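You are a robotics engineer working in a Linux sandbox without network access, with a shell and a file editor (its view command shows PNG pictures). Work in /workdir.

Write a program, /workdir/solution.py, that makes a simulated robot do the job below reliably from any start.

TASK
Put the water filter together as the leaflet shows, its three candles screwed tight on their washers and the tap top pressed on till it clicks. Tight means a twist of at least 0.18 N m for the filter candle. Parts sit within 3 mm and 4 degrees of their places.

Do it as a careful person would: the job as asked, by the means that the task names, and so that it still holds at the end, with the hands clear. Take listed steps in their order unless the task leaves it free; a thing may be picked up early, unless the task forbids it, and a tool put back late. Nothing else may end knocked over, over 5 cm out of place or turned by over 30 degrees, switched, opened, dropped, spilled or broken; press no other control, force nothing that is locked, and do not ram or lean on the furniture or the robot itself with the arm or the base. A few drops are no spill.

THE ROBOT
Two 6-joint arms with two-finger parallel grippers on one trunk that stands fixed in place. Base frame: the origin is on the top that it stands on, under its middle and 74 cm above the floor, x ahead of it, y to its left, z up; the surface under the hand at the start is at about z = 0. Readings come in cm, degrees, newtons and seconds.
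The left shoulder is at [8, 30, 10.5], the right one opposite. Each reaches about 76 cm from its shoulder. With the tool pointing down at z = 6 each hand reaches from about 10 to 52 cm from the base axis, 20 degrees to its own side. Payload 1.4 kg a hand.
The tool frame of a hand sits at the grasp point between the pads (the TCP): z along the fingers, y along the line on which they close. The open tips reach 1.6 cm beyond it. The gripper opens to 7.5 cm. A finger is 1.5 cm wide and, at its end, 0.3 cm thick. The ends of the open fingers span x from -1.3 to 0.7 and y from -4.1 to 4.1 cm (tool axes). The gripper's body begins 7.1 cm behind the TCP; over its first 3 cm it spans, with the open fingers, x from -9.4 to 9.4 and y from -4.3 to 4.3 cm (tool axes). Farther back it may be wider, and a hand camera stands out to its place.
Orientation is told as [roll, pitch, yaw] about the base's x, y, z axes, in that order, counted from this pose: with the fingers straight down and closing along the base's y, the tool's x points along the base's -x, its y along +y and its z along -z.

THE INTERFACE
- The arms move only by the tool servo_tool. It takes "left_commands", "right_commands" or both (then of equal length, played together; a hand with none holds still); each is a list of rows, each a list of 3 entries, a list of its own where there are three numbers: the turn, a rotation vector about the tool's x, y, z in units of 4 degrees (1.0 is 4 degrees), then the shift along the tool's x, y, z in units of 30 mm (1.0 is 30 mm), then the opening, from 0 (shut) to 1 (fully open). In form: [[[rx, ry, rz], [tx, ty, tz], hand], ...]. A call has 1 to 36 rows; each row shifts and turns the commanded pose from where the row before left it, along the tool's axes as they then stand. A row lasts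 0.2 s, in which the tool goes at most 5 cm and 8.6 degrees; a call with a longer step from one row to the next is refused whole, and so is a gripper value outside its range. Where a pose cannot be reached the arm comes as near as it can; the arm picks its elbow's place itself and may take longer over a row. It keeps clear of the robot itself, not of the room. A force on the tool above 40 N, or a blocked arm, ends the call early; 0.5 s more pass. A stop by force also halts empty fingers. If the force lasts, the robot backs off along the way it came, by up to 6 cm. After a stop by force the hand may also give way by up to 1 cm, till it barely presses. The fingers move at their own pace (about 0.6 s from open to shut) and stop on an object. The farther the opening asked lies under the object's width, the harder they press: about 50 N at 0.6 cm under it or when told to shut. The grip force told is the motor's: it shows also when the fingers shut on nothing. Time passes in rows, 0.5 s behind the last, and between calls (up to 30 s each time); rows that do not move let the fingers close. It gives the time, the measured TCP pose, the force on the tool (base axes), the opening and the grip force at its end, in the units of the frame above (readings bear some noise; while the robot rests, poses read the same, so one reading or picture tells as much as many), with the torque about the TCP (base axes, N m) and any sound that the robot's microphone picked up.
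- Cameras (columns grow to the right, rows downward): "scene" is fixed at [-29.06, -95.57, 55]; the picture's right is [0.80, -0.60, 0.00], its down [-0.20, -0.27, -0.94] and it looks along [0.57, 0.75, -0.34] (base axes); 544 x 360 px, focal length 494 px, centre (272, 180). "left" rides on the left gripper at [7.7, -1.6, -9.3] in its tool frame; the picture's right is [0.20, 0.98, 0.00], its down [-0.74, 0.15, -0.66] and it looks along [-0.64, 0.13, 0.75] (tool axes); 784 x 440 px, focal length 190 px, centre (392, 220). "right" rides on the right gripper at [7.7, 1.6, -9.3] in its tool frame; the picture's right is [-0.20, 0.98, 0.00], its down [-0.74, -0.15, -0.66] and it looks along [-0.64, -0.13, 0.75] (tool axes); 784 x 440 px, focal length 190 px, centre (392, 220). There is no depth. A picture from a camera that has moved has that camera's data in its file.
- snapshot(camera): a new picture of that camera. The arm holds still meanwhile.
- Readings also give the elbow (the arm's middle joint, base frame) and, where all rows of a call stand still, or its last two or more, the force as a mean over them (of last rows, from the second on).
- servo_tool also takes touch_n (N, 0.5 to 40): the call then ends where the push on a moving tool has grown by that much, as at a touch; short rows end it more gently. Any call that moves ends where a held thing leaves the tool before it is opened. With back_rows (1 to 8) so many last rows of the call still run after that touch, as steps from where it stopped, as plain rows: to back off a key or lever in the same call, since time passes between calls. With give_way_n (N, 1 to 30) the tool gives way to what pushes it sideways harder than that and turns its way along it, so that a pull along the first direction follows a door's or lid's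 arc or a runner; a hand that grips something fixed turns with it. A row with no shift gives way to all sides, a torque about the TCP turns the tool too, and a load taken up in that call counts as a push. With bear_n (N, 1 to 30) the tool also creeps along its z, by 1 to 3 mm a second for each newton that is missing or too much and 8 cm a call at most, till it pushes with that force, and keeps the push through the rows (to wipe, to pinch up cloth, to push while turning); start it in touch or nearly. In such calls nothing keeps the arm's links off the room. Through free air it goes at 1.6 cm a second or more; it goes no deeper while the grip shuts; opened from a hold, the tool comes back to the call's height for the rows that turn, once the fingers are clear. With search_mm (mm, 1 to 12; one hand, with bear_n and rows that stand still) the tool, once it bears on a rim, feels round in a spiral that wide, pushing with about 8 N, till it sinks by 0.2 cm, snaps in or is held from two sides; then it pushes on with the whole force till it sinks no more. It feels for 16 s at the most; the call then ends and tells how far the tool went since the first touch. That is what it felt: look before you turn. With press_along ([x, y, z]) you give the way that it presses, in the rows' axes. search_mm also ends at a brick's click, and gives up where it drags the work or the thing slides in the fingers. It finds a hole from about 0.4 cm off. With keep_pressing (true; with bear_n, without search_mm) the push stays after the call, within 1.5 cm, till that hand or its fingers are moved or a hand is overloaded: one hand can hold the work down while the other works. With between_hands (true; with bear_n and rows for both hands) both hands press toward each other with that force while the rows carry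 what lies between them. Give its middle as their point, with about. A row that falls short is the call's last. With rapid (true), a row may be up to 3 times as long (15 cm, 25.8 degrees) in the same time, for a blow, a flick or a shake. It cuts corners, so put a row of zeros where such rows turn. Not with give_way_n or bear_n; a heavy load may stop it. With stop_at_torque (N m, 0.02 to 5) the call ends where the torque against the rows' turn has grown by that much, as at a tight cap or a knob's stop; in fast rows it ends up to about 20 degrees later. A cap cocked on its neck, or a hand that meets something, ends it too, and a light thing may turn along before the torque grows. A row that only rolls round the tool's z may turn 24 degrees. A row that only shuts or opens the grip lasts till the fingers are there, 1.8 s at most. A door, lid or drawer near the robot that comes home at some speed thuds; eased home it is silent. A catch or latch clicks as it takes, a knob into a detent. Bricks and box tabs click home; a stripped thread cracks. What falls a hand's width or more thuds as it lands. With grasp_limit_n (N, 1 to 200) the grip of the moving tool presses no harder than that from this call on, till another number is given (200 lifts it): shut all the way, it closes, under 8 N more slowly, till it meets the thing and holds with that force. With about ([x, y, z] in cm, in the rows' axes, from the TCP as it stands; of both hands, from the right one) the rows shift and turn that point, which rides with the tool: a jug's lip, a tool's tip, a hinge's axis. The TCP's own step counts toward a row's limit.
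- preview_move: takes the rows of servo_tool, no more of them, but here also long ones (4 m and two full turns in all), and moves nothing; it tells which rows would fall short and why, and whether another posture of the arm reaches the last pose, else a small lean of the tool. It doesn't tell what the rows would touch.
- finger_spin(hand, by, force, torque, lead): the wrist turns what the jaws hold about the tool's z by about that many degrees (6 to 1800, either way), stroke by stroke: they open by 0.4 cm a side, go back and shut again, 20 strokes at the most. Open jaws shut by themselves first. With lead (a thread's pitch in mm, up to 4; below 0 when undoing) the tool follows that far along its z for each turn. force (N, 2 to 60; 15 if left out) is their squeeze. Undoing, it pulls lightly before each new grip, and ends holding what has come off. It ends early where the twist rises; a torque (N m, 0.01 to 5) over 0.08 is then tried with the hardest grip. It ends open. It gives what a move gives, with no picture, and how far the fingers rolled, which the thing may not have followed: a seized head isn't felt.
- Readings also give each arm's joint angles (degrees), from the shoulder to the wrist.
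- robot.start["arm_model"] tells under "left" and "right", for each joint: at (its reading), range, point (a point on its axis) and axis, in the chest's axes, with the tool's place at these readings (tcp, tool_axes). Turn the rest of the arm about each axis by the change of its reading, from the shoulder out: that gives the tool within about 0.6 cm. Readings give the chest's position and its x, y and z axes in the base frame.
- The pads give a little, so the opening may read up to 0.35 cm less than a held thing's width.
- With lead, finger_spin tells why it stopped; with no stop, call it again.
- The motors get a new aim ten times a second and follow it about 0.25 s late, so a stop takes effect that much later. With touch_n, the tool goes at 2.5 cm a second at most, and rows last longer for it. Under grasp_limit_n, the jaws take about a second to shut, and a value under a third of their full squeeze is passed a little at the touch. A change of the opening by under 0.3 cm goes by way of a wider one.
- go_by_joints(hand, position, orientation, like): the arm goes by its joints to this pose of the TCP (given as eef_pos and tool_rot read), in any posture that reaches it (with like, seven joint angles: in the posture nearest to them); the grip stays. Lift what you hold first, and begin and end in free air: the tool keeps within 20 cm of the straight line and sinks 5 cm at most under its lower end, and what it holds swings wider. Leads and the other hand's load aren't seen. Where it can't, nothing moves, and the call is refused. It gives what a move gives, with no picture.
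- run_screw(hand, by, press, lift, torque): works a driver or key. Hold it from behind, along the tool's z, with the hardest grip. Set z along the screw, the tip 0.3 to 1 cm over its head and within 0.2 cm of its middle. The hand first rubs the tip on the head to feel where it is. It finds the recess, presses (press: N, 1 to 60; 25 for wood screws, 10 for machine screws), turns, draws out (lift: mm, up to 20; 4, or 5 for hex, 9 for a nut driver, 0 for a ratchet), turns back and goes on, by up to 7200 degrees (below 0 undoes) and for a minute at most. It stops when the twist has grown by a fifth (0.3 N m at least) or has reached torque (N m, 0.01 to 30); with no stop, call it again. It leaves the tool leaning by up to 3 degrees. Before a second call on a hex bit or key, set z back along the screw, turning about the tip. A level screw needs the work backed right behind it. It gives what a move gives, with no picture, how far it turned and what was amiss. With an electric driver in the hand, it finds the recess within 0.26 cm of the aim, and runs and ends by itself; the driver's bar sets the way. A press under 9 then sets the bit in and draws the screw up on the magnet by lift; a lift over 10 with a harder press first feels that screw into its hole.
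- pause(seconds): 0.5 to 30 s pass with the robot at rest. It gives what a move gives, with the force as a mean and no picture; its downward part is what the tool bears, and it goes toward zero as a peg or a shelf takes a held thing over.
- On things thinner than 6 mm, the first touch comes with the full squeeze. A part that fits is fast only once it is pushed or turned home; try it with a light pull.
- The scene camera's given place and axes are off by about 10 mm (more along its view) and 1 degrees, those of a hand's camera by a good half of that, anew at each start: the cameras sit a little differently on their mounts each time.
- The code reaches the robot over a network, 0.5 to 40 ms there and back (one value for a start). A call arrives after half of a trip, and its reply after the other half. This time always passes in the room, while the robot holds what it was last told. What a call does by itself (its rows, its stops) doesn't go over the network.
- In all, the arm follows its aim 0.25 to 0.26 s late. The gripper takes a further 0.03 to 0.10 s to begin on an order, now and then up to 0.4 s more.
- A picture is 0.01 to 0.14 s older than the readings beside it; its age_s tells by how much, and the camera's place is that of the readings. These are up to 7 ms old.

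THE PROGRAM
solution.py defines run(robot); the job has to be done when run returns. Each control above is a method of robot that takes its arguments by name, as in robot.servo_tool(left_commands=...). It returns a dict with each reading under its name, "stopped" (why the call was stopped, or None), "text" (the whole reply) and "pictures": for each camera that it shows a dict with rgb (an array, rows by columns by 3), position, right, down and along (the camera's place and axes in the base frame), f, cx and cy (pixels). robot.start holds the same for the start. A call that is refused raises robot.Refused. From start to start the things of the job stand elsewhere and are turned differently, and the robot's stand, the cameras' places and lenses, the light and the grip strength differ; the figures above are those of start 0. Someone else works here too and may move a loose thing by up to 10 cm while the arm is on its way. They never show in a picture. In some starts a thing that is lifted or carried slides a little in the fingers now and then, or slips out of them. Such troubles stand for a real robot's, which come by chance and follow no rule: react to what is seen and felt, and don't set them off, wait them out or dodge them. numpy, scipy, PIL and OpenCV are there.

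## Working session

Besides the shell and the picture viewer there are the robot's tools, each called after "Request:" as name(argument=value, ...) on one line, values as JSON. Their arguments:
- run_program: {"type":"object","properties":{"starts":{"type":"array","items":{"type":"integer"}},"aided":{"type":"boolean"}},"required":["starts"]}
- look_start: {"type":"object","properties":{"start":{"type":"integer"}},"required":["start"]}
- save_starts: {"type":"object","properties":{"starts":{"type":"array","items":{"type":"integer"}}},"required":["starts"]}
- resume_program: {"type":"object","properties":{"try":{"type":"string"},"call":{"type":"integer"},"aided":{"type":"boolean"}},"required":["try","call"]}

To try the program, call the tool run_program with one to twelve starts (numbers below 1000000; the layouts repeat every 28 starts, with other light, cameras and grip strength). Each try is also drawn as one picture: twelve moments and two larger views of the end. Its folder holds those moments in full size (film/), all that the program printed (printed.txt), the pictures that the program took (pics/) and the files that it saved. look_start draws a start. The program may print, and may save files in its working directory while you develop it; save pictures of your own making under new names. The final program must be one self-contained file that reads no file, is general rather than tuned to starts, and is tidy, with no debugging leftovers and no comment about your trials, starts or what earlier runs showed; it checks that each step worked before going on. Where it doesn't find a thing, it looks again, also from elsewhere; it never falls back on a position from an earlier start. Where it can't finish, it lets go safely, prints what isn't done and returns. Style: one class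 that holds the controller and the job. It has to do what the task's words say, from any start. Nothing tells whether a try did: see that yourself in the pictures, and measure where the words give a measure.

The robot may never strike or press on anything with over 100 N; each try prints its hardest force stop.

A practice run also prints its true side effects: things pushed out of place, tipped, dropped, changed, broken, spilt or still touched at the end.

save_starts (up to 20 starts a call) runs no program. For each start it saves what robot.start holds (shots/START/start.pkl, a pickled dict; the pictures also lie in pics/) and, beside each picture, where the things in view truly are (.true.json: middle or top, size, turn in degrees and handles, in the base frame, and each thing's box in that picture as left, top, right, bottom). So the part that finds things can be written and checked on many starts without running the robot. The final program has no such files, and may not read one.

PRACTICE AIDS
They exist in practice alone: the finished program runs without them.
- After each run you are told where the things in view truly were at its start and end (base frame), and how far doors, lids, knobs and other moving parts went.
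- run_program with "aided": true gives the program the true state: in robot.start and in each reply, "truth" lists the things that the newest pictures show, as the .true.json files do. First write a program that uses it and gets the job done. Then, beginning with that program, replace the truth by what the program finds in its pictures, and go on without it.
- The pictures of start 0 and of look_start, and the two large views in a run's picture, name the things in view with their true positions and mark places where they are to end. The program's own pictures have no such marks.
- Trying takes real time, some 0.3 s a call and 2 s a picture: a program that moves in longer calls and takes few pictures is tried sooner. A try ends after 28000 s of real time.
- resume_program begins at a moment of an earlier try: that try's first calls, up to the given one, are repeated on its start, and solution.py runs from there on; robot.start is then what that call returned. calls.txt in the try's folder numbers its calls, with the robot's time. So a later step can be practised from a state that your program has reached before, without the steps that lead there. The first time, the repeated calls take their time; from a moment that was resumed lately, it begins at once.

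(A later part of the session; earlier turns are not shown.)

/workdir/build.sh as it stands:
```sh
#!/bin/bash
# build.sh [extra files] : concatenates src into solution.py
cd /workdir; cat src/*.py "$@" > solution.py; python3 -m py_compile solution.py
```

```bash
cd /workdir; cat src/f_moving* src/g_planning*
```

```text
    # ------------------------------------------------------------ keeping clear

    def arm_spheres(self, hand, q, with_hand=True, gap=None):
        """Spheres that fill an arm, links first, for one or many sets of joint readings."""
        frames = self.true_frames(hand, q)
        groups = dict(LINK_SPHERES)
        if with_hand:
            groups[6] = hand_spheres(hand, self.arms[hand].gap if gap is None else gap)
        return np.concatenate([np.concatenate([apply(frames[i], s[:, :3]), np.broadcast_to(
            s[:, 3:], q.shape[:-1] + (len(s), 1))], -1) for i, s in groups.items()], -2)

    def clearance(self, hand, q, gap=None, load=None, ignore=(), fine=0.0):
        """Least distance of the arm and its load (part, pose in the hand) from everything else, for each q.

        In fine work the other arm is parked, and the fingers may come that much nearer than the rest.
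        """
        spheres, links = self.arm_spheres(hand, q, True, gap), sum(map(len, LINK_SPHERES.values()))
        if load:
            shell = part_spheres(load[0].kind)
            spheres = np.hstack([spheres, np.dstack([apply(self.true_frames(hand, q)[6] @ load[1], shell[:, :3]),
                                                     np.tile(shell[:, 3], (len(q), 1))])])
        upper_arm, tool = spheres[:, None, :7], spheres[:, links:][:, ::-2, None]
        least = 0.45 * ((norm((tool - upper_arm)[..., :3], axis=-1) - tool[..., 3] - upper_arm[..., 3]).min((1, 2)) - 0.3)
        least = np.minimum(least, abs(q[:, None] - self.arms[hand].refused).max(-1).min(1, initial=99) ** 2 / 200)
        spheres = spheres[:, len(LINK_SPHERES[0]):]
        points, radii = spheres[..., :3], spheres[..., 3]
        gaps = np.minimum(points[..., 2] + 0.7 * (radii < 0.65), self.wall - 1 - points[..., 1])
        if self.room is None:
            self.room = distance_transform_edt(np.arange(1, 46) > self.clutter[..., None]) - 0.7
        cells = np.clip((points - [*TABLE[0, 0], 1]).round().astype(int), 0, np.array(self.room.shape) - 1)
        gaps = np.minimum(gaps, self.room[tuple(np.moveaxis(cells, -1, 0))] + 9 * (not self.clutter.any())) - radii
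        other = OTHER[hand]
        balls = np.vstack([POLE_SPHERES, self.arm_spheres(other, PARKED[other] if fine else self.arms[other].q)])
        balls = balls[(balls[:, 3] > 1) | (np.arange(len(balls)) % 4 == 0)] + [0, 0, 0, 0.5]
        rings = [(x, y, -9, r, z - 0.8 * r, z + 0.8 * r, 0.6) for x, y, z, r in balls]
        for part in self.parts:
            if part not in ignore and part is not self.arms[hand].held and not (load and part is load[0]):
                T, doubt = self.pose(part), 10 * (part is self.sought)
                rings += [(*apply(T, (x, y, 0))[:2], inner - 2 * doubt, outer + doubt, bottom + T[2, 3], top + T[2, 3], 1)
                          for x, y, inner, outer, bottom, top in SOLIDS[part.kind]]
        points, radii, gaps = points.reshape(-1, 3), radii.ravel(), gaps.ravel()
        for x, y, inner, outer, bottom, top, weight in rings:
            i = np.flatnonzero(abs(points[:, 1] - y) < outer + radii + 4 / weight)
            r, z = np.hypot(points[i, 0] - x, points[i, 1] - y), points[i, 2]
            dr, dz = np.maximum(inner - r, r - outer), np.maximum(bottom - z, z - top)
            distance = np.hypot(np.maximum(dr, 0), np.maximum(dz, 0)) + np.minimum(np.maximum(dr, dz), 0)
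            gaps[i] = np.minimum(gaps[i], weight * (distance - radii[i]))
        least = np.minimum(least, (gaps + fine * (radii < 0.65)).reshape(len(q), -1).min(1))
        return np.minimum(np.minimum(least, 0.6 * (joint_margin(q) - 1)), 4)

    def load(self, hand):
        held = self.arms[hand].held
        return held and (held, held.pose)

    def route(self, hand, goal):
        """Joint angles of the corners of a free path to the goal's joint angles, or None."""
        start, load = self.arms[hand].q, self.load(hand)
        ends = np.array([start, goal])
        tools = self.true_frames(hand, ends)[6]
        rng, count = self.rng, 400
        mix, side = rng.random((3, count)), rng.integers(0, 2, count)
        swing = np.where(mix[0] < 0.5, ends[side, 0], start[0] + (goal[0] - start[0]) * (2.6 * mix[0] - 1.45))
        radius = norm(tools[:, :2, 3] - shoulder(hand)[:2, 3], axis=1)[side] * np.where(mix[1] < 0.4, 1, 0.4 + 0.7 * mix[1])
        height = tools[side, 2, 3] + mix[2] ** 1.5 * (max(tools[:, 2, 3].max() + 8, 32) - tools[side, 2, 3])
        yaw = (heading(tools[:, :2, 1]) - 90 - ends[:, 0])[side] * (mix[0] < 0.4)
        tilt = lean(tools)[side] + rng.uniform(0, 1, count) ** 2 * 35
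        vias = self.joints_for(hand, shift(*shoulder(hand)[:2, 3], 0) @ turn(2, swing) @ shift(radius, 0, height)
                               @ tool_pose(yaw, np.minimum(tilt, 65)))
        nodes = np.vstack([ends, vias[self.clearance(hand, vias, load=load) > 2][:90]])
        at_ends = self.clearance(hand, ends, load=load)
        if at_ends[1] < -0.5:
            return None
        lengths = norm((nodes[:, None] - nodes) * [1, 1, 0.8, 0.5, 0.4, 0.3], axis=-1) + 12
        checked = set()
        for _ in range(300):
            before = dijkstra(lengths, indices=1, return_predecessors=True)[1]
            if before[0] < 0:
                break
            path = [0]
            while path[-1] != 1:
                path.append(before[path[-1]])
            for a, b in set(zip(path, path[1:])) - checked:
                qs = np.linspace(nodes[a], nodes[b], int(lengths[a, b] / 2))
                way = self.true_frames(hand, qs)[6][:, None, :3, 3] - tools[:, :3, 3]
                wanted = np.minimum((at_ends - 0.3 + 0.15 * norm(way, axis=-1)).min(1), 1.8)
                if (self.clearance(hand, qs, load=load) < wanted).any():
                    lengths[a, b] = lengths[b, a] = 0
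                    break
                checked.add((a, b))
            else:
                return nodes[path]
        return None

    # ------------------------------------------------------------ moving

    def play(self, hand, poses, **options):
        """Leads a hand through poses, given as its readings would be; tells why it was stopped, if it was."""
        arm = self.arms[hand]
        for first in range(0, len(poses), 36):
            chunk = np.array(poses[first:first + 36])
            steps = [as_motion(step) for step in inv([arm.aim, *chunk[:-1]]) @ chunk]
            rows = [[(s[3:] / (4 * DEG)).tolist(), (s[:3] / 3).tolist(), float(arm.gap / FULL_GAP)] for s in steps]
            try:
                reply = self.robot.servo_tool(**{hand + "_commands": rows}, **options)
            except self.robot.Refused as refusal:
                raise Setback("a move was refused (%s)" % refusal)
            self.take_reading(reply, hand, joint_angles(hand, chunk))
            stopped = reply["stopped"] or "out of reach" in reply["text"] and "out of reach"
            arm.aim = self.read_pose(hand) if stopped else chunk[-1]
            if stopped == "out of reach":
                arm.refused = np.vstack([arm.refused, arm.q])
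            if arm.held and not arm.gap and not self.grips(hand, arm.held):
                raise Setback("the %s has slipped out of the fingers" % arm.held.kind)
            if stopped:
                return stopped
        return None

    def grips(self, hand, part):
        return abs(self.reply[hand + "_finger_gap"] - GRIPS[part.kind].width + 0.1) < 0.4

    def go(self, hand, goal, speed=1.0):
        """Takes the tool to the pose by a free path."""
        arm, corners = self.arms[hand], self.route(hand, self.joints_for(hand, goal))
        if corners is None:
            raise Setback("no free path for the %s hand" % hand)
        corners, poses = np.vstack([joint_angles(hand, arm.aim), corners[1:] + arm.trim]), []
        for a, b in zip(corners, corners[1:]):
            fine = link_frames(hand, np.linspace(a, b, 13))[6]
            steps = np.array([as_motion(step) for step in inv(fine[:-1]) @ fine[1:]])
            rows = 12 * 1.57 * max(norm(steps[:, :3], axis=1).max() / 4.2, norm(steps[:, 3:], axis=1).max() / (7.8 * DEG))
            share = (1 - np.cos(np.linspace(0, np.pi, int(rows / speed) + 3)[1:, None])) / 2
            poses += list(link_frames(hand, a + share * (b - a))[6])
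        stopped = self.play(hand, poses)
        if stopped or norm((self.read_pose(hand) - arm.aim)[:3, 3]) > 2:
            arm.aim = self.read_pose(hand)
            raise Setback("the %s hand did not arrive (%s)" % (hand, stopped))
        self.note_trailing(hand)

    def line(self, hand, goal, step=1.0):
        """Readings along a straight line to the pose, in steps of at most this length."""
        arm = self.arms[hand]
        end = link_frames(hand, self.joints_for(hand, goal) + arm.trim)[6]
        motion = as_motion(inv(arm.aim) @ end)
        count = int(max(norm(motion[:3]) / step, norm(motion[3:]) / DEG / min(6 * step, 7))) + 1
        return [arm.aim @ as_pose(motion * (k + 1) / count) for k in range(count)]

    def slide(self, hand, goal, step=1.0, **options):
        return self.play(hand, self.line(hand, goal, step), **options)

    def settle(self, hand, goal, step=1.0):
        """Slides to the pose through free air."""
        stopped = self.slide(hand, goal, step)
        if stopped:
            raise Setback("the %s hand was stopped (%s)" % (hand, stopped))
        self.note_trailing(hand)

    def note_trailing(self, hand):
        """The soft joints rest a little off their aim; later moves allow for that."""
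        arm = self.arms[hand]
        off = norm((link_frames(hand, arm.q + arm.trim)[6] - arm.aim)[:3, 3])
        arm.trim += np.clip(1.5 * off, 0.3, 0.8) * np.clip(joint_angles(hand, arm.aim) - arm.q - arm.trim, -2, 2)

    def set_gap(self, hand, gap, **options):
        self.arms[hand].gap = gap
        self.play(hand, [self.arms[hand].aim], **options)

    def clear_of(self, hand, T, distance):
        """Of the poses that far behind or above T, the one with the freest straight way."""
        level, share = shift(*T[:3, 3]) @ turn(2, heading(T[:2, 1]) - 90), np.array([[0.35], [0.7], [1]])
        slope, tilt = grid(np.arange(10, 91, 16), [0, 6, 12, -6]).T
        poses = (level @ shift(-distance * share * np.cos(slope * DEG), 0, distance * share * np.sin(slope * DEG))
                 @ turn(1, -tilt * share) @ inv(level) @ T)
        free = self.clearance(hand, self.joints_for(hand, poses.reshape(-1, 4, 4)), load=self.load(hand), fine=0.6)
        free = np.minimum(free, 2).reshape(3, -1)
        return poses[-1, (free.mean(0) + free.min(0) - abs(slope + lean(T) - 90) / 150 - abs(tilt) / 50).argmax()]

    def rise(self, hand, height):
        """Straight up, tilting outward no more than the joints need."""
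        start, poses = self.pose(hand), []
        outward = turn(2, self.arms[hand].q[0])
        tilts = outward @ turn(1, -np.arange(0, 50.0)) @ inv(outward)
        for z in np.linspace(start[2, 3], height, 12)[1:]:
            q = self.joints_for(hand, shift(*start[:2, 3], z) @ tilts @ shift(*-start[:3, 3]) @ start)
            poses.append(link_frames(hand, q[np.minimum(joint_margin(q), 6).argmax()])[6])
        self.play(hand, poses)

    def stations(self, hand, spots):
        """Tool poses for rows of swing, radius, height and yaw, each as upright as the joints allow."""
        swing, radius, height, yaw = spots.T[..., None]
        T = (shift(*shoulder(hand)[:2, 3], 0) @ turn(2, swing) @ shift(radius, 0, height)
             @ tool_pose(yaw, np.arange(-8, 56, 5.0)))
        q = joint_angles(hand, T @ inv(as_pose(self.arms[hand].errors[42:])))
        return T[np.arange(len(T)), np.minimum(joint_margin(q), 9).argmax(1)]

    def look_for(self, wanted, hands=SIDES):
        """Scans from the place that best shows the table cells with these weights."""
        cells, weights = TABLE[::3, ::3][wanted[::3, ::3] > 0.01], wanted[::3, ::3][wanted[::3, ::3] > 0.01]
        options = []
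        for hand in hands:
            arm = self.arms[hand]
            tools = self.stations(hand, grid(np.arange(-90, 91, 15), [17, 25, 33, 42], [14, 19, 25], [-40, 0, 40]))
            cameras = tools @ arm.camera.pose
            seen = apply(inv(cameras), np.c_[cells, np.ones(len(cells))])
            way, height = cameras[:, None, :2, 3] - cells, cameras[:, 2, 3, None]
            shown = sample(arm.sight.free, project(arm.sight, seen) * 1.1 - 0.1 * arm.sight.centre, cv2.BORDER_CONSTANT)
            for kind, T in self.scene():
                if SOLIDS[kind][:, 5].max() > 5:
                    along = np.clip(((T[:2, 3] - cells) * way).sum(-1) / (way ** 2).sum(-1), 0,
                                    (T[2, 3] + SOLIDS[kind][:, 5].max()) / height)
                    shown *= norm(cells + along[..., None] * way - T[:2, 3], axis=-1) > SOLIDS[kind][0, 3]
            q = self.joints_for(hand, tools)
            gain = (shown * sharpness(norm(way, axis=-1), height)) @ weights / (1 + abs(q - arm.q).max(1) / 300)
            for earlier in self.sightings:
                gain[(abs(q - earlier.q).max(1) < 8) & (earlier.hand == hand) & (earlier.round == self.round)] *= 0.3
            free = np.flatnonzero(self.clearance(hand, q, load=self.load(hand)) > 2.5)
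            options += [(gain[i], hand, tools[i]) for i in free]
        for _, hand, tool in sorted(options, key=lambda option: -option[0])[:6]:
            try:
                self.go(hand, tool)
            except Setback:
                continue
            self.scan(hand)
            return

    def survey(self):
        """Looks round until all parts are found and both cameras have seen them from several sides."""
        for hand in SIDES:
            self.scan(hand, self.robot.start["pictures"][hand])
        for hand in SIDES:
            self.rise(hand, 24)
            self.scan(hand)
        for count in range(24):
            if count >= 6 and len(self.parts) == sum(COUNTS.values()):
                break
            self.look_for(self.unseen(), [list(SIDES)[count % 2]] if count < 6 else SIDES)
        self.map_room(exploring=False)

    def unseen(self):
        """How little each cell of the table within reach has been seen in this round of looking."""
        x, y = np.moveaxis(TABLE, -1, 0)
        return (x > 0) * (x < 68) * (y > -40) * (y < self.wall) * (np.hypot(x - 6, abs(y) - 30) > 9) * 0.3 ** self.coverage

    def search(self, part):
        """Looks from new places, first round where the part was, until it is seen again."""
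        self.round, self.coverage = self.round + 1, np.zeros(TABLE.shape[:2])
        near = norm(TABLE - self.pose(part)[:2, 3], axis=-1) < 12 + SOLIDS[part.kind][0, 3]
        try:
            self.sought = part
            for _ in range(12):
                if part.missed:
                    self.look_for(self.unseen() * (near + 0.03))
        finally:
            self.sought = None
        if part.missed:
            raise Setback("the %s is nowhere to be seen" % part.kind)

    def inspect(self, hand, part):
        """Looks at a part from another side."""
        centre, radius = bounding_ball(part.kind)
        centre = apply(self.pose(part), centre)
        away, tilt, back = grid(np.arange(-60, 61, 15), np.arange(10, 71, 10), [4 + radius, 8 + radius]).T
        tools = shift(*centre) @ tool_pose(heading(centre - shoulder(hand)[:3, 3]) + away, tilt) @ shift(-2.5, 0, -back)
        q = self.joints_for(hand, tools)
        novelty = np.minimum(norm(q - self.arms[hand].q, axis=1), 40) + self.rng.uniform(0, 20, len(q))
        free = np.minimum(self.clearance(hand, q, load=self.load(hand)), 2.2)
        self.go(hand, tools[(100 * free + novelty - 0.3 * tilt - back).argmax()])
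        return self.look(hand)

    def park(self, hand):
        """Folds an arm away, which leaves the table to the other."""
        if abs(self.arms[hand].q - PARKED[hand]).max() > 4:
            self.go(hand, self.true_frames(hand, PARKED[hand])[6])

    # ------------------------------------------------------------ choosing grips

    def ease(self, hand, part, tools, rises):
        """How freely the hand can hold the part with each tool pose, raised by these heights (below 0: not at all)."""
        grip, ease = GRIPS[part.kind], np.full(len(tools), 2.0)
        for up in rises:
            i = np.flatnonzero(ease > 0)
            q = self.joints_for(hand, shift(0, 0, up) @ tools[i])
            i, q = i[joint_margin(q) > 1], q[joint_margin(q) > 1]
            before, ease = ease[i], np.full(len(ease), -1.0)
            if len(i):
                ease[i] = np.minimum(before, self.clearance(hand, q, grip.width + grip.play, ignore=[part], fine=1.4))
        away = (heading(tools[:, :2, 1]) - heading(tools[:, :2, 3] - shoulder(hand)[:2, 3]) + 90) % 360 - 180
        comfort = 1 - (abs(away) / 150) ** 1.5 - abs(lean(tools) - 14) / 100
        return np.where(ease > 0, ease * (0.6 + 0.4 * comfort), -1)

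    def grip_eases(self, hand, part, T, rises):
        """The ease for each side, tilt and yaw of the grip, with the part upright at T."""
        sides, tilts, yaws = grid([1, -1][:1 + bool(GRIPS[part.kind].radius)], TILTS, YAWS).T
        tools = shift(*T[:3, 3]) @ turn(2, yaws) @ grip_pose(part.kind, tilts, sides)
        return self.ease(hand, part, tools, rises).reshape(-1, len(TILTS), len(YAWS))

    def rises(self, part, on):
        """The least and the greatest height at which a part is held over the part it goes on (None: the table)."""
        return [0, 4] if on is None else [0.3, 10.5 if part.kind == "tank" else SEATS[part.kind].entry + 2]

    def best_grip(self, hand, part, picks, places, turned=None):
        """The easiest way to take a part and to set it down, given the ease of each."""
        both = np.minimum(picks[..., None], places[:, :, None]) + 0.2 * (picks[..., None] + places[:, :, None])
        if turned is not None:
            both[:, :, abs((YAWS - YAWS[:, None] - turned + 60) % 120 - 60) > 5] = -9
        side, tilt, pick, _ = np.unravel_index(both.argmax(), both.shape)
        return Record(hand=hand, part=part, ease=both.max() / 1.4,
                      grip=turn(2, YAWS[pick]) @ grip_pose(part.kind, TILTS[tilt], 1 - 2 * side))

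    def direct_plan(self, part, seat):
        T, U = self.pose(part), self.seat_pose(seat)
        turned = heading(U[:2, 0]) - heading(T[:2, 0]) if part.kind == "deck" else None
        plans = [self.best_grip(hand, part, self.grip_eases(hand, part, T, self.rises(part, part.parent)),
                                self.grip_eases(hand, part, U, self.rises(part, seat.on)), turned) for hand in SIDES]
        return max(plans, key=lambda plan: plan.ease + 0.3 * (plan.hand == "left" and plan.ease > 0.6))

    def free_spots(self, part):
        """Places on the table with room round them for the part, the best first."""
        room = distance_transform_edt((self.clutter == 0) & (TABLE[..., 1] < self.wall) & (TABLE[..., 0] > 14))
        for other in self.parts:
            for x, y, _, radius, *_ in SOLIDS[other.kind] if other is not part and not other.parent else []:
                room = np.minimum(room, norm(TABLE - apply(other.pose, (x, y, 0))[:2], axis=-1) - radius)
        room = room[::3, ::3] - SOLIDS[part.kind][0, 3]
        spots, room = TABLE[::3, ::3][room > 2.5], room[room > 2.5]
        way = norm(spots - self.pose(part)[:2, 3], axis=1) + 2 * abs(norm(spots - [6, 30], axis=1) - 40)
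        return spots[np.argsort(way / 10 - np.minimum(room, 6))]

    def relay_plan(self, part, seat):
        """A way to set the part down on the table, at a spot from which a hand can take it to its seat."""
        picks = {hand: self.grip_eases(hand, part, self.pose(part), self.rises(part, part.parent)) for hand in SIDES}
        places = {hand: self.grip_eases(hand, part, self.seat_pose(seat), self.rises(part, seat.on)) for hand in SIDES}
        best = Record(ease=-9)
        for spot in self.free_spots(part)[:60]:
            there = {hand: self.grip_eases(hand, part, shift(*spot, 0), self.rises(part, None)) for hand in SIDES}
            plan = max((self.best_grip(h, part, picks[h], there[h]) for h in SIDES), key=lambda plan: plan.ease)
            plan.ease = min(plan.ease, max(self.best_grip(h, part, there[h], places[h]).ease for h in SIDES))
            if plan.ease > best.ease:
                best, plan.spot = plan, spot
            if best.ease > 1.2:
                break
        return best

    def turn_seat(self, hand, part, seat):
        """Turns the seat the way that suits the hand that holds the part; gives the ease of that."""
        turns = turn(2, np.arange(0, 360, 120 if part.kind == "deck" and seat.on else 5))
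        poses = shift(*seat.pose[:3, 3]) @ turns
        ease = self.ease(hand, part, self.pose(seat.on) @ poses @ inv(part.pose), self.rises(part, seat.on))
        seat.pose = poses[ease.argmax()]
        return ease.max()
```

```bash
cd /workdir; cat src/h_handling* src/i_screwing* src/j_job*; cat dev/harness.py dev/x6.py dev/x8.py; cat dev/s.sh dev/n.sh
```

```text
    # ------------------------------------------------------------ taking and placing

    def confirm(self, hand, *parts):
        """Looks, and insists that these parts are where they are thought to be."""
        parts = [self.whole(part) for part in parts if part]
        before = [self.pose(part) for part in parts]
        for part in parts:
            part.missed = 0
        self.look(hand)
        for part, T in zip(parts, before):
            if part.missed or norm((self.pose(part) - T)[:3, 3]) > 2:
                raise Setback("the %s is not where it was" % part.kind)

    def come_near(self, hand, goal, *parts):
        """Goes to the goal (a function of the estimate), with a look at the parts on the way."""
        stops = [shift(0, 0, up) @ goal() @ shift(0, 0, -back) for up, back in ((6, 5), (3, 7), (0, 9), (9, 0), (0, 5))]
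        free = self.clearance(hand, self.joints_for(hand, np.array(stops)), load=self.load(hand)) > 1.5
        if free.any() and norm((self.pose(hand) - goal())[:3, 3]) > 12:
            self.go(hand, stops[free.argmax()])
            self.confirm(hand, *parts)
        self.go(hand, goal())
        self.confirm(hand, *parts)

    def pick(self, plan):
        """Takes a part and lifts it."""
        hand, part, arm, grip = plan.hand, plan.part, self.arms[plan.hand], GRIPS[plan.part.kind]
        lift = self.rises(part, part.parent)[-1]

        def tool(up):
            return shift(*self.pose(part)[:3, 3] + [0, 0, up]) @ plan.grip
        self.park(OTHER[hand])
        arm.gap = grip.width + grip.play
        self.come_near(hand, lambda: tool(min(SOLIDS[part.kind][:, 5].max() - grip.low + 2, lift)), part)
        self.settle(hand, tool(0.2))
        self.confirm(hand, part)
        for _ in range(3):
            if norm((self.pose(hand) - tool(0))[:3, 3]) > 0.13:
                self.settle(hand, tool(0))
        if grip.low < 0.5:
            self.slide(hand, tool(-0.6), 0.3)
        self.set_gap(hand, 0)
        self.note("shut", hand, part)
        if not self.grips(hand, part):
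            part.missed += 1
            raise Setback("the fingers missed the %s" % part.kind)
        self.attach(part, hand)
        arm.held = part
        self.centre_in_fingers(part)
        self.settle(hand, shift(0, 0, lift) @ self.pose(hand))
        self.confirm(hand, part)

    def centre_in_fingers(self, part):
        """Closing fingers draw a part to their middle and shake it a little."""
        pinch = inv(part.pose) @ shift(0.15, 0, 1.15)
        self.loosen(part, adjoint(pinch) @ spread([0.05, 0.3, 0.05], [2, 1.2, 2]) @ adjoint(pinch).T)
        point, across = np.r_[unit(pinch[:2, 3]) * GRIPS[part.kind].radius, pinch[2, 3]], part.pose[1, :3]
        row, off = np.r_[across, np.cross(point, across)], apply(part.pose, point)[1]
        self.learn(self.relative(part, part.parent)[1], np.outer(row, row) / 0.05 ** 2, -row * off / 0.05 ** 2)

    def seat_pose(self, seat, up=0.0):
        return self.pose(seat.on) @ shift(0, 0, up) @ seat.pose

    def off_seat(self, part, seat):
        """The small motion that leads from the seat to the part."""
        return as_motion(inv(self.seat_pose(seat)) @ self.pose(part))

    def hover(self, hand, part, seat):
        """Brings the held part over its seat."""
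        top = self.rises(part, seat.on)[-1]
        self.come_near(hand, lambda: self.seat_pose(seat, top) @ inv(part.pose), part, seat.on)

    def line_up(self, hand, part, seat, up):
        """Holds the part that high over its seat, and in line with it."""
        self.settle(hand, self.seat_pose(seat, up) @ inv(part.pose))
        self.confirm(hand, part, seat.on)
        for _ in range(3):
            self.note("hover", hand, part, seat)
            if norm(self.off_seat(part, seat)[:2]) < 0.11:
                break
            self.settle(hand, self.seat_pose(seat, up) @ inv(part.pose))

    def lower(self, hand, part, seat, up, wiggle=0.0):
        """Aims the part at that height over its seat, circling if asked; gives the height that it reaches."""
        poses = self.line(hand, self.seat_pose(seat, up) @ inv(part.pose), 0.3)
        if wiggle:
            share = np.linspace(0, 1, 21)
            radius, angle = wiggle * np.minimum(1, np.minimum(2 * share, 8 - 8 * share)), 5 * np.pi * share
            poses += list(shift(radius * np.cos(angle), radius * np.sin(angle), 0) @ poses[-1])
        stopped = self.play(hand, poses)
        self.note("lower", hand, part, seat, up, wiggle)
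        if stopped:
            raise Setback("the %s hand was stopped (%s)" % (hand, stopped))
        return self.off_seat(part, seat)[2]

    def insert(self, hand, part, seat):
        """Leads the part down into its seat; where it stays on the rim, it is eased in or lifted and led in anew."""
        entry = SEATS[part.kind].entry
        for _ in range(4):
            self.line_up(hand, part, seat, entry + 0.55)
            for up in np.linspace(entry, -0.35, 2 + int(entry + 0.2))[1:]:
                if not any(self.lower(hand, part, seat, up, wiggle) < max(up + 0.35, 0.2) for wiggle in (0, 0.3, 0.5)):
                    break
            else:
                return
        raise Setback("the %s does not go in" % part.kind)

    def press_till_click(self, hand, part, seat):
        for up in (-0.7, -1.1, -1.6, -2.2):
            if "snap" in self.heard:
                return
            self.lower(hand, part, seat, up)
        if "snap" not in self.heard:
            raise Setback("the %s does not click" % part.kind)

    def release(self, hand, part, seat):
        """Lets go and draws back."""
        arm, grip = self.arms[hand], GRIPS[part.kind]
        self.slide(hand, self.pose(hand))
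        self.set_gap(hand, grip.width + grip.play)
        arm.held = None
        self.put(part, seat.on, seat.pose, spread(0.25, [3, 3, 1]) if seat.on else spread([0.3, 0.3, 0.02], [0.1, 0.1, 2]))
        if seat.on:
            self.loosen_stack(0.05)
        self.settle(hand, self.clear_of(hand, self.pose(hand), 3.5))

    def loosen_stack(self, by):
        """Allows for the filter having been nudged along the table."""
        self.loosen(self.all_of("base")[0], spread([by, by, 0], [0, 0, 9 * by]))

    def check_seated(self, hand, part, seat):
        """Makes sure, if need be from several sides, that a part that was let go sits as it should."""
        fit = self.look(hand).fits[part.at]
        for _ in range(3):
            if not (fit and fit.good):
                fit = self.inspect(hand, part).fits[part.at]
        if part.missed and part.kind != "tank":
            self.lose(part)
            raise Setback("the %s has not stayed on its seat" % part.kind)
        off = self.off_seat(part, seat)
        self.note("seated", hand, part, seat)
        if norm(off[:2]) > 0.35 or off[2] > 0.2 or norm(off[3:5]) > 1.2 * DEG + 0.1 / SOLIDS[part.kind][0, 3]:
            raise Setback("the %s does not sit right" % part.kind)
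        matrix = inv(spread([0.06, 0.06, 0.02], [0.2, 0.2, 90]))
        self.learn(self.relative(part, seat.on)[1], matrix, -matrix @ off)

    def lose(self, part):
        """Takes it that the part has fallen on the table."""
        self.put(part, None, shift(*self.pose(part)[:2, 3], 0), spread([0.3, 0.3, 0.02], [0.1, 0.1, 2]))
        part.missed = 1

    def set_down(self, hand, part, spots):
        """Stands the held part on the first of these spots of the table that the hand gets at."""
        for spot in spots:
            seat = Record(on=None, pose=shift(*spot, 0))
            if self.turn_seat(hand, part, seat) > 0.5:
                self.hover(hand, part, seat)
                self.lower(hand, part, seat, -0.3)
                self.release(hand, part, seat)
                return self.confirm(hand, part)
        raise Setback("there is no room to set the %s down" % part.kind)

    # ------------------------------------------------------------ screwing

    def best_stroke(self, hand, candle):
        """The grip and the two yaws between which the hand can turn a candle farthest."""
        ease, strokes = self.grip_eases(hand, candle, self.pose(candle), [0])[0], []
        for count in range(3, 14):
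            spans = np.array([np.roll(ease, -k, 1) for k in range(count)])
            worth = np.minimum(spans.min(0) - 1.1, 0) * 100 + 10 * count + 10 * spans.mean(0)
            tilt, first = np.unravel_index(worth.argmax(), worth.shape)
            strokes.append(Record(worth=worth.max(), hand=hand, grip=grip_pose("candle", TILTS[tilt], 1),
                                  end=YAWS[first], start=YAWS[first] + 10 * (count - 1)))
        return max(strokes, key=lambda stroke: stroke.worth)

    def swing(self, stroke, candle, start, end, sink=0.0, **options):
        """Swings the hand round the candle's axis; gives the yaw reached and the twist against the hand."""
        hand, yaws = stroke.hand, np.linspace(start, end, int(abs(end - start) / 7.5) + 2)[1:]
        tools = shift(*self.pose(candle)[:3, 3] - [0, 0, sink]) @ turn(2, yaws) @ stroke.grip
        stopped = self.play(hand, link_frames(hand, self.joints_for(hand, tools) + self.arms[hand].trim)[6], **options)
        if stopped and "torque" not in stopped:
            raise Setback("the %s hand was stopped (%s)" % (hand, stopped))
        reached = end + (heading(self.pose(hand)[:2, 1]) - 90 - end + 180) % 360 - 180 if stopped else end
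        self.note("swing", hand, candle, reached)
        return reached, np.inf if stopped else self.reply[hand + "_torque"][2]

    def tighten(self, stroke, candle, yaw):
        """Turns on in small steps, while the twist holds up; tells whether it has become tight."""
        twists = []
        while yaw - 3 > stroke.end - 8 and len(twists) < 8:
            yaw, twist = self.swing(stroke, candle, yaw, yaw - 3, 0.1)
            twists.append(twist)
            if len(twists) >= 4 and np.mean(twists[-3:]) > 0.32 or len(twists) >= 3 and np.mean(twists[-3:]) < 0.08:
                break
        return yaw, len(twists) >= 4 and np.mean(twists[-4:]) > 0.22

    def screw_down(self, candle):
        """Turns a candle, stroke by stroke, until it is tight on its washer."""
        stroke = max((self.best_stroke(hand, candle) for hand in SIDES), key=lambda s: s.worth + 20 * (s.hand == "left"))
        hand, gap = stroke.hand, GRIPS["candle"].width + 1.3

        def tool():
            return shift(*self.pose(candle)[:3, 3]) @ turn(2, stroke.start) @ stroke.grip
        self.park(OTHER[hand])
        self.arms[hand].gap = gap
        self.come_near(hand, lambda: self.clear_of(hand, tool(), 3), candle)
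        turned, tight = 0, False
        while not tight:
            if turned > 2400:
                raise Setback("the candle does not get tight")
            self.settle(hand, tool())
            self.set_gap(hand, 0)
            yaw, left = stroke.start, candle.pose[2, 3] - THREAD_END
            while yaw > stroke.end and not tight:
                goal = max(yaw - 30, stroke.end) if left < 0.14 else stroke.end
                yaw, twist = self.swing(stroke, candle, yaw, goal, 0.1, stop_at_torque=0.25)
                if twist > 0.16:
                    yaw, tight = self.tighten(stroke, candle, yaw)
            self.set_gap(hand, gap)
            turned += stroke.start - yaw
            candle.pose = shift(0, 0, -min(PITCH * (stroke.start - yaw) / 360, max(left, 0))) @ candle.pose
            self.loosen(candle, spread([0.01, 0.01, 0.04], 0.1))
            self.loosen_stack(0.4 if tight else 0.05)
            if tight:
                self.settle(hand, self.clear_of(hand, self.pose(hand), 3.5))
            else:
                self.swing(stroke, candle, yaw, stroke.start)
            self.confirm(hand, candle, candle.parent)
            self.note("stroke", turned, candle.pose[:3, 3])
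        for _ in range(2):
            self.inspect(hand, candle.parent)
        if candle.pose[2, 3] > THREAD_END + 0.2:
            raise Setback("the candle binds above its washer")

    # ------------------------------------------------------------ the steps of the leaflet

    def next_seat(self, kind):
        """The seat for a part of this kind; of the three studs, the farthest free one."""
        on, taken = self.all_of(SEATS[kind].on)[0], [part.seat.pose[:2, 3] for part in self.all_of(kind) if part.seat]
        places = [TAP] if kind in ("seal", "tap top") else STUDS if COUNTS[kind] == 3 else [(0, 0, 0)]
        places = [at for at in places if all(norm(at[:2] - other) > 1 for other in taken)]
        at = max(places, key=lambda at: norm((apply(self.pose(on), at) - shoulder("left")[:3, 3])[:2]))
        return Record(on=on, pose=shift(*at[:2], SEATS[kind].height))

    def holder(self):
        return next((hand for hand, arm in self.arms.items() if arm.held), None)

    def fetch(self, kind, seat):
        """Takes up a part of this kind with a grip that suits its seat, if need be by way of another spot."""
        for _ in range(3):
            loose = [part for part in self.all_of(kind) if not part.seat]
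            plan = max((self.direct_plan(part, seat) for part in [p for p in loose if p.parent] or loose),
                       key=lambda plan: plan.ease)
            relay = self.relay_plan(plan.part, seat) if plan.ease < 0.6 else plan
            if relay.ease < plan.ease + 0.2:
                break
            self.note("plan", relay)
            self.pick(relay)
            self.set_down(relay.hand, relay.part, [relay.spot])
        self.note("plan", plan)
        if plan.ease < 0.15:
            raise Setback("no hand can take the %s to its place" % kind)
        self.pick(plan)

    def fit(self, kind):
        """Takes a part of this kind to its seat."""
        seat = self.next_seat(kind)
        if not self.holder():
            self.fetch(kind, seat)
        hand = self.holder()
        part = self.arms[hand].held
        if self.turn_seat(hand, part, seat) < 0.1:
            self.set_down(hand, part, self.free_spots(part))
            raise Setback("the %s needs another grip" % kind)
        self.park(OTHER[hand])
        self.hover(hand, part, seat)
        self.heard = ""
        self.insert(hand, part, seat)
        if kind == "tap top":
            self.press_till_click(hand, part, seat)
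        self.release(hand, part, seat)
        self.check_seated(hand, part, seat)
        part.seat = seat

    def recover(self, kind):
        """After a setback: gets the hands free, and finds again what has moved or fallen."""
        for hand, arm in self.arms.items():
            if arm.held and not self.grips(hand, arm.held):
                self.lose(arm.held)
                arm.held = None
            if not arm.held and not arm.gap:
                self.set_gap(hand, self.reply[hand + "_finger_gap"] + 1.5)
            if abs(arm.q - PARKED[hand]).max() > 4:
                self.slide(hand, self.clear_of(hand, self.pose(hand), 4))
                self.look(hand)
        for part in self.all_of("base") + self.all_of(kind):
            if part.missed and not part.parent:
                for hand in SIDES:
                    if self.pose(hand)[2, 3] < 20:
                        self.rise(hand, 24)
                self.search(part)

    def persist(self, kind, step, *arguments):
        """Does a step, and after a setback tries it anew."""
        for attempt in range(7):
            try:
                if attempt:
                    self.recover(kind)
                return step(*arguments)
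            except Setback as setback:
                self.note("setback", setback)
                trouble = setback
        raise trouble

    def assemble(self):
        self.survey()
        for kind in STEPS:
            self.note("step", kind)
            self.persist(kind, self.fit, kind)
            if kind == "candle":
                self.persist(kind, self.screw_down, max((p for p in self.all_of(kind) if p.seat), key=lambda p: p.pose[2, 3]))
        for hand in SIDES:
            self.park(hand)


# ---- development harness
import pickle, os, time, traceback, copy
class Recorder:
    def __init__(s, robot, n=0):
        s.r = robot; s.start = robot.start; s.Refused = robot.Refused; s.n = n; s.log = []; s.last={}; s.hands=None
        s.log.append(('start', None, s.strip(robot.start)))
    def watch(s, r):
        if 'left_eef_pos' in r: s.hands=(r['left_eef_pos'],r['right_eef_pos'])
        for t in r.get('truth',[]):
            if t['name'] in NAMES and t['tilt']>20 and (t['name'],round(t['centre'][0]),round(t['centre'][1])) not in s.last:
                s.last[t['name'],round(t['centre'][0]),round(t['centre'][1])]=1;say(s.n,'TIPPED',t)
            if t['name'] in NAMES and COUNTS[NAMES[t['name']]]==1:
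                old=s.last.get(t['name']);s.last[t['name']]=t
                if old and old['foot_top_z'][0]<.1 and t['foot_top_z'][0]<.1 and norm(np.subtract(old['centre'],t['centre']))>1: say(s.n,'MOVED',t['name'],old['centre'],t['centre'],old['yaw'],t['yaw'],t['tilt'],s.hands)
    def strip(s, r):
        r = dict(r); r['pictures'] = {k: {a: b for a, b in p.items() if a != 'rgb'} for k, p in r.get('pictures', {}).items()}
        return r
    def __getattr__(s, name):
        def call(**kw):
            s.n += 1; r = getattr(s.r, name)(**kw); s.log.append((name, kw, s.strip(r)))
            if r.get('heard') or r['stopped']: say(s.n,name,'HEARD',r.get('heard'),'STOPPED',r['stopped'])
            s.watch(r)
            return r
        return call
def state(job): return {k: v for k, v in vars(job).items() if k not in ('robot', 'room')}
NAMES={'water filter base':'base','tap seal':'seal','tap top':'tap top','candle deck':'deck','sealing washer':'washer','upper tank':'tank','filter lid':'lid','strainer cup':'strainer','filler cap':'cap','filter candle':'candle'}
def true_pose(t):
    k=NAMES[t['name']];c=np.array(t['centre'],float);c[2]=t['foot_top_z'][0]
    if k=='base': return shift(*c)@turn(2,t['yaw']+90)@shift(1.79,0,0)
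    if k=='deck': return shift(*c)@turn(2,t['yaw']+90)@shift(-.8,0,0)
    return shift(*c)
np.set_printoptions(linewidth=200,suppress=True,precision=2)
def truth_of(job,part):
    ts=[t for t in job.robot.log[-1][2].get('truth',[]) if NAMES.get(t['name'])==part.kind]
    return min(ts,key=lambda t:norm(true_pose(t)[:3,3]-job.pose(part)[:3,3]),default=None)
def fs(f): return 'none' if f is None else f'n{f.count} sh{f.share:.2f} col{f.colours:.2f} sur{f.surprise:.0f}{f" m{f.marks}:{f.marks_share:.2f}" if f.marks>3 else ""} {"ok" if f.good else "BAD"}'
def draw(job,view,sc=2):
    im=cv2.resize(cv2.convertScaleAbs(view.rgb[:,:,::-1]*(1-.3*(view.free[...,None]==0)),alpha=1.3),None,fx=sc,fy=sc,interpolation=cv2.INTER_CUBIC)
    C=job.pose(job.arms[view.hand].camera)
    for p in job.parts:
        e=expected_edges(view,C,p.kind,job.pose(p),job.scene(p))
        if e is None: continue
        u=project(view,apply(inv(C)@job.pose(p),e.points));off,ok=edge_offsets(view,u,e,2)
        for a,o,g in zip(u,off,ok): cv2.circle(im,tuple(int(b) for b in ((a+.5)*sc-.5).round()),1,(0,255,0) if g and abs(o)<.8 else (0,255,255) if g else (0,0,255),-1)
    return im
import collections
RECENT=collections.deque(maxlen=3)
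def say(*a):
    open('notes.txt','a').write(' '.join(str(x) for x in a)+'\n')
def sounds(job):
    return job.reply.get('heard','')
class Dev(FilterAssembly):
    pictures=True
    def note(s,what,*a):
        n=s.robot.n
        if what=='look':
            hand,view=a
            say(n,'look',hand,'; '.join(p.kind+' '+fs(f) for p in s.parts for f in [view.fits.get(p.at)] if f and (not f.good or p.parent==hand or norm(s.pose(p)[:3,3]-s.pose(hand)[:3,3])<14)))
            if s.pictures: cv2.imwrite(f'o{n:04d}.jpg',draw(s,view))
        elif what=='swing':
            hand,part,yaw=a;t=truth_of(s,part);b=truth_of(s,part.parent)
            say(n,'swing',round(yaw),s.reply[hand+'_torque'][2],s.reply[hand+'_contact_force'],t and (t['yaw'],t['foot_top_z'][0],t['tilt']),b and (b['yaw'],b['tilt']))
        elif what=='shut':
            hand,part=a;say(n,'shut',s.reply[hand+'_finger_gap'],s.reply[hand+'_grip_force'],s.reply[hand+'_contact_force'],'tip',round(apply(s.pose(hand),finger_pieces(2)[0])[:,2].min()-s.pose(part)[2,3],2),[(t['centre'],t['tilt']) for t in [truth_of(s,part)] if t])
        elif what in('hover','lower','seated'):
            hand,part,seat=a[:3];e=s.off_seat(part,seat);t,b=truth_of(s,part),seat.on and truth_of(s,seat.on)
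            M,J=s.relative(part,seat.on);sg=np.sqrt(np.diag(J@s.covariance@J.T))
            tr=None
            if t and b:
                U=min([true_pose(b)@turn(2,a) for a in (0,120,240)],key=lambda U:norm(U[:2,0]-s.pose(seat.on)[:2,0])) if seat.on.kind in PERIODS else shift(*true_pose(b)[:3,3])@turn(2,heading(s.pose(seat.on)[:2,0]))
                tr=(inv(U@seat.pose)@true_pose(t))[:3,3]
            say(n,what,part.kind,'est',e[:3],(e[3:]/DEG).round(1),'sig',sg[:3],'true',tr,t and t['tilt'],b and b['tilt'],'F',s.reply[hand+'_contact_force'],*[round(x,2) for x in a[3:]])
        elif what=='mishap':
            p,f,o=a;say(n,'MISHAP',p.kind,getattr(p.parent,'kind',p.parent),fs(f),'->',fs(o),round(o.evidence-f.evidence,1),o.motion[:3],(o.motion[3:]/DEG).round(1))
        elif what=='plan':
            p=a[0];say(n,'plan',p.part.kind,s.pose(p.part)[:3,3].round(1),p.hand,round(p.ease,2),'tilt',round(lean(p.grip)),'yaw',round(heading(p.grip[:2,1])-90),getattr(p,'spot',''))
        elif what=='step':
            s.steps=getattr(s,'steps',-1)+1;s.checkpoint(str(s.steps));say(n,'STEP',a[0],'t',s.reply['time_s'],'cpu',round(time.process_time()))
        elif what=='setback':
            say(n,'SETBACK',a[0],[f.name for f in traceback.extract_tb(a[0].__traceback__)][1:]);s.checkpoint(f's{n}')
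            for m,blob in RECENT: open(f'lk_{m:04d}.pkl','wb').write(blob)
        elif what!='try': say(n,what,*a)
    def look(s,hand,picture=None):
        picture=picture or s.robot.snapshot(camera=hand)["pictures"][hand]
        st=state(s);st['sightings']=[None]*len(s.sightings);RECENT.append((s.robot.n,pickle.dumps((st,hand,picture,s.robot.log[-1][2].get('truth')))))
        return super().look(hand,picture)
    def checkpoint(s,name,**more):
        pickle.dump((state(s),s.robot.n,more),open(f'ck_{name}.pkl','wb'));say('checkpoint',name,'call',s.robot.n)
def resume(robot,run,name):
    st,n,more=pickle.load(open(f'/workdir/runs/{run}/ck_{name}.pkl','rb'))
    job=Dev.__new__(Dev);vars(job).update(st);job.room=None;job.robot=Recorder(robot,n);return job,Record(**more)
def guarded(f):
    def run(robot):
        box=[]
        try: f(robot,box)
        except Exception: traceback.print_exc(limit=-3)
        if box: pickle.dump(box[0].robot.log,open('log.pkl','wb'));box[0].checkpoint('end')
    return run
@guarded
def run(robot,box):
    job=Dev(Recorder(robot));box.append(job)
    try: job.assemble();print('done')
    except Setback as e: print('GAVE UP',e)
class Quick(Dev):
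    def screw_down(s,c): pass
@guarded
def run(robot,box):
    job=Quick(Recorder(robot));box.append(job)
    try: job.assemble();print('done')
    except Setback as e: print('GAVE UP',e)
#!/bin/bash
# summary of setbacks for a batch
cd /workdir; for d in runs/$1_*; do echo "== $d $(tail -1 $d/printed.txt | cut -c1-100)"; grep -E "${2:-SETBACK|MOVED|STOPPED [^N]}" $d/notes.txt | grep -v "STOPPED.*torque" | sed "s/'//g" | cut -c1-200; done
#!/bin/bash
cd /workdir; d=$(ls -d runs/* | tail -1); [ -n "$1" ] && d=runs/$1
cat $d/notes.txt | sed "s/'name': //; s/'size': [^]]*\], //; s/  */ /g" | cut -c1-230
```

```bash
cd /workdir; ./build.sh dev/harness.py dev/x6.py
```

```text
(no output)
```

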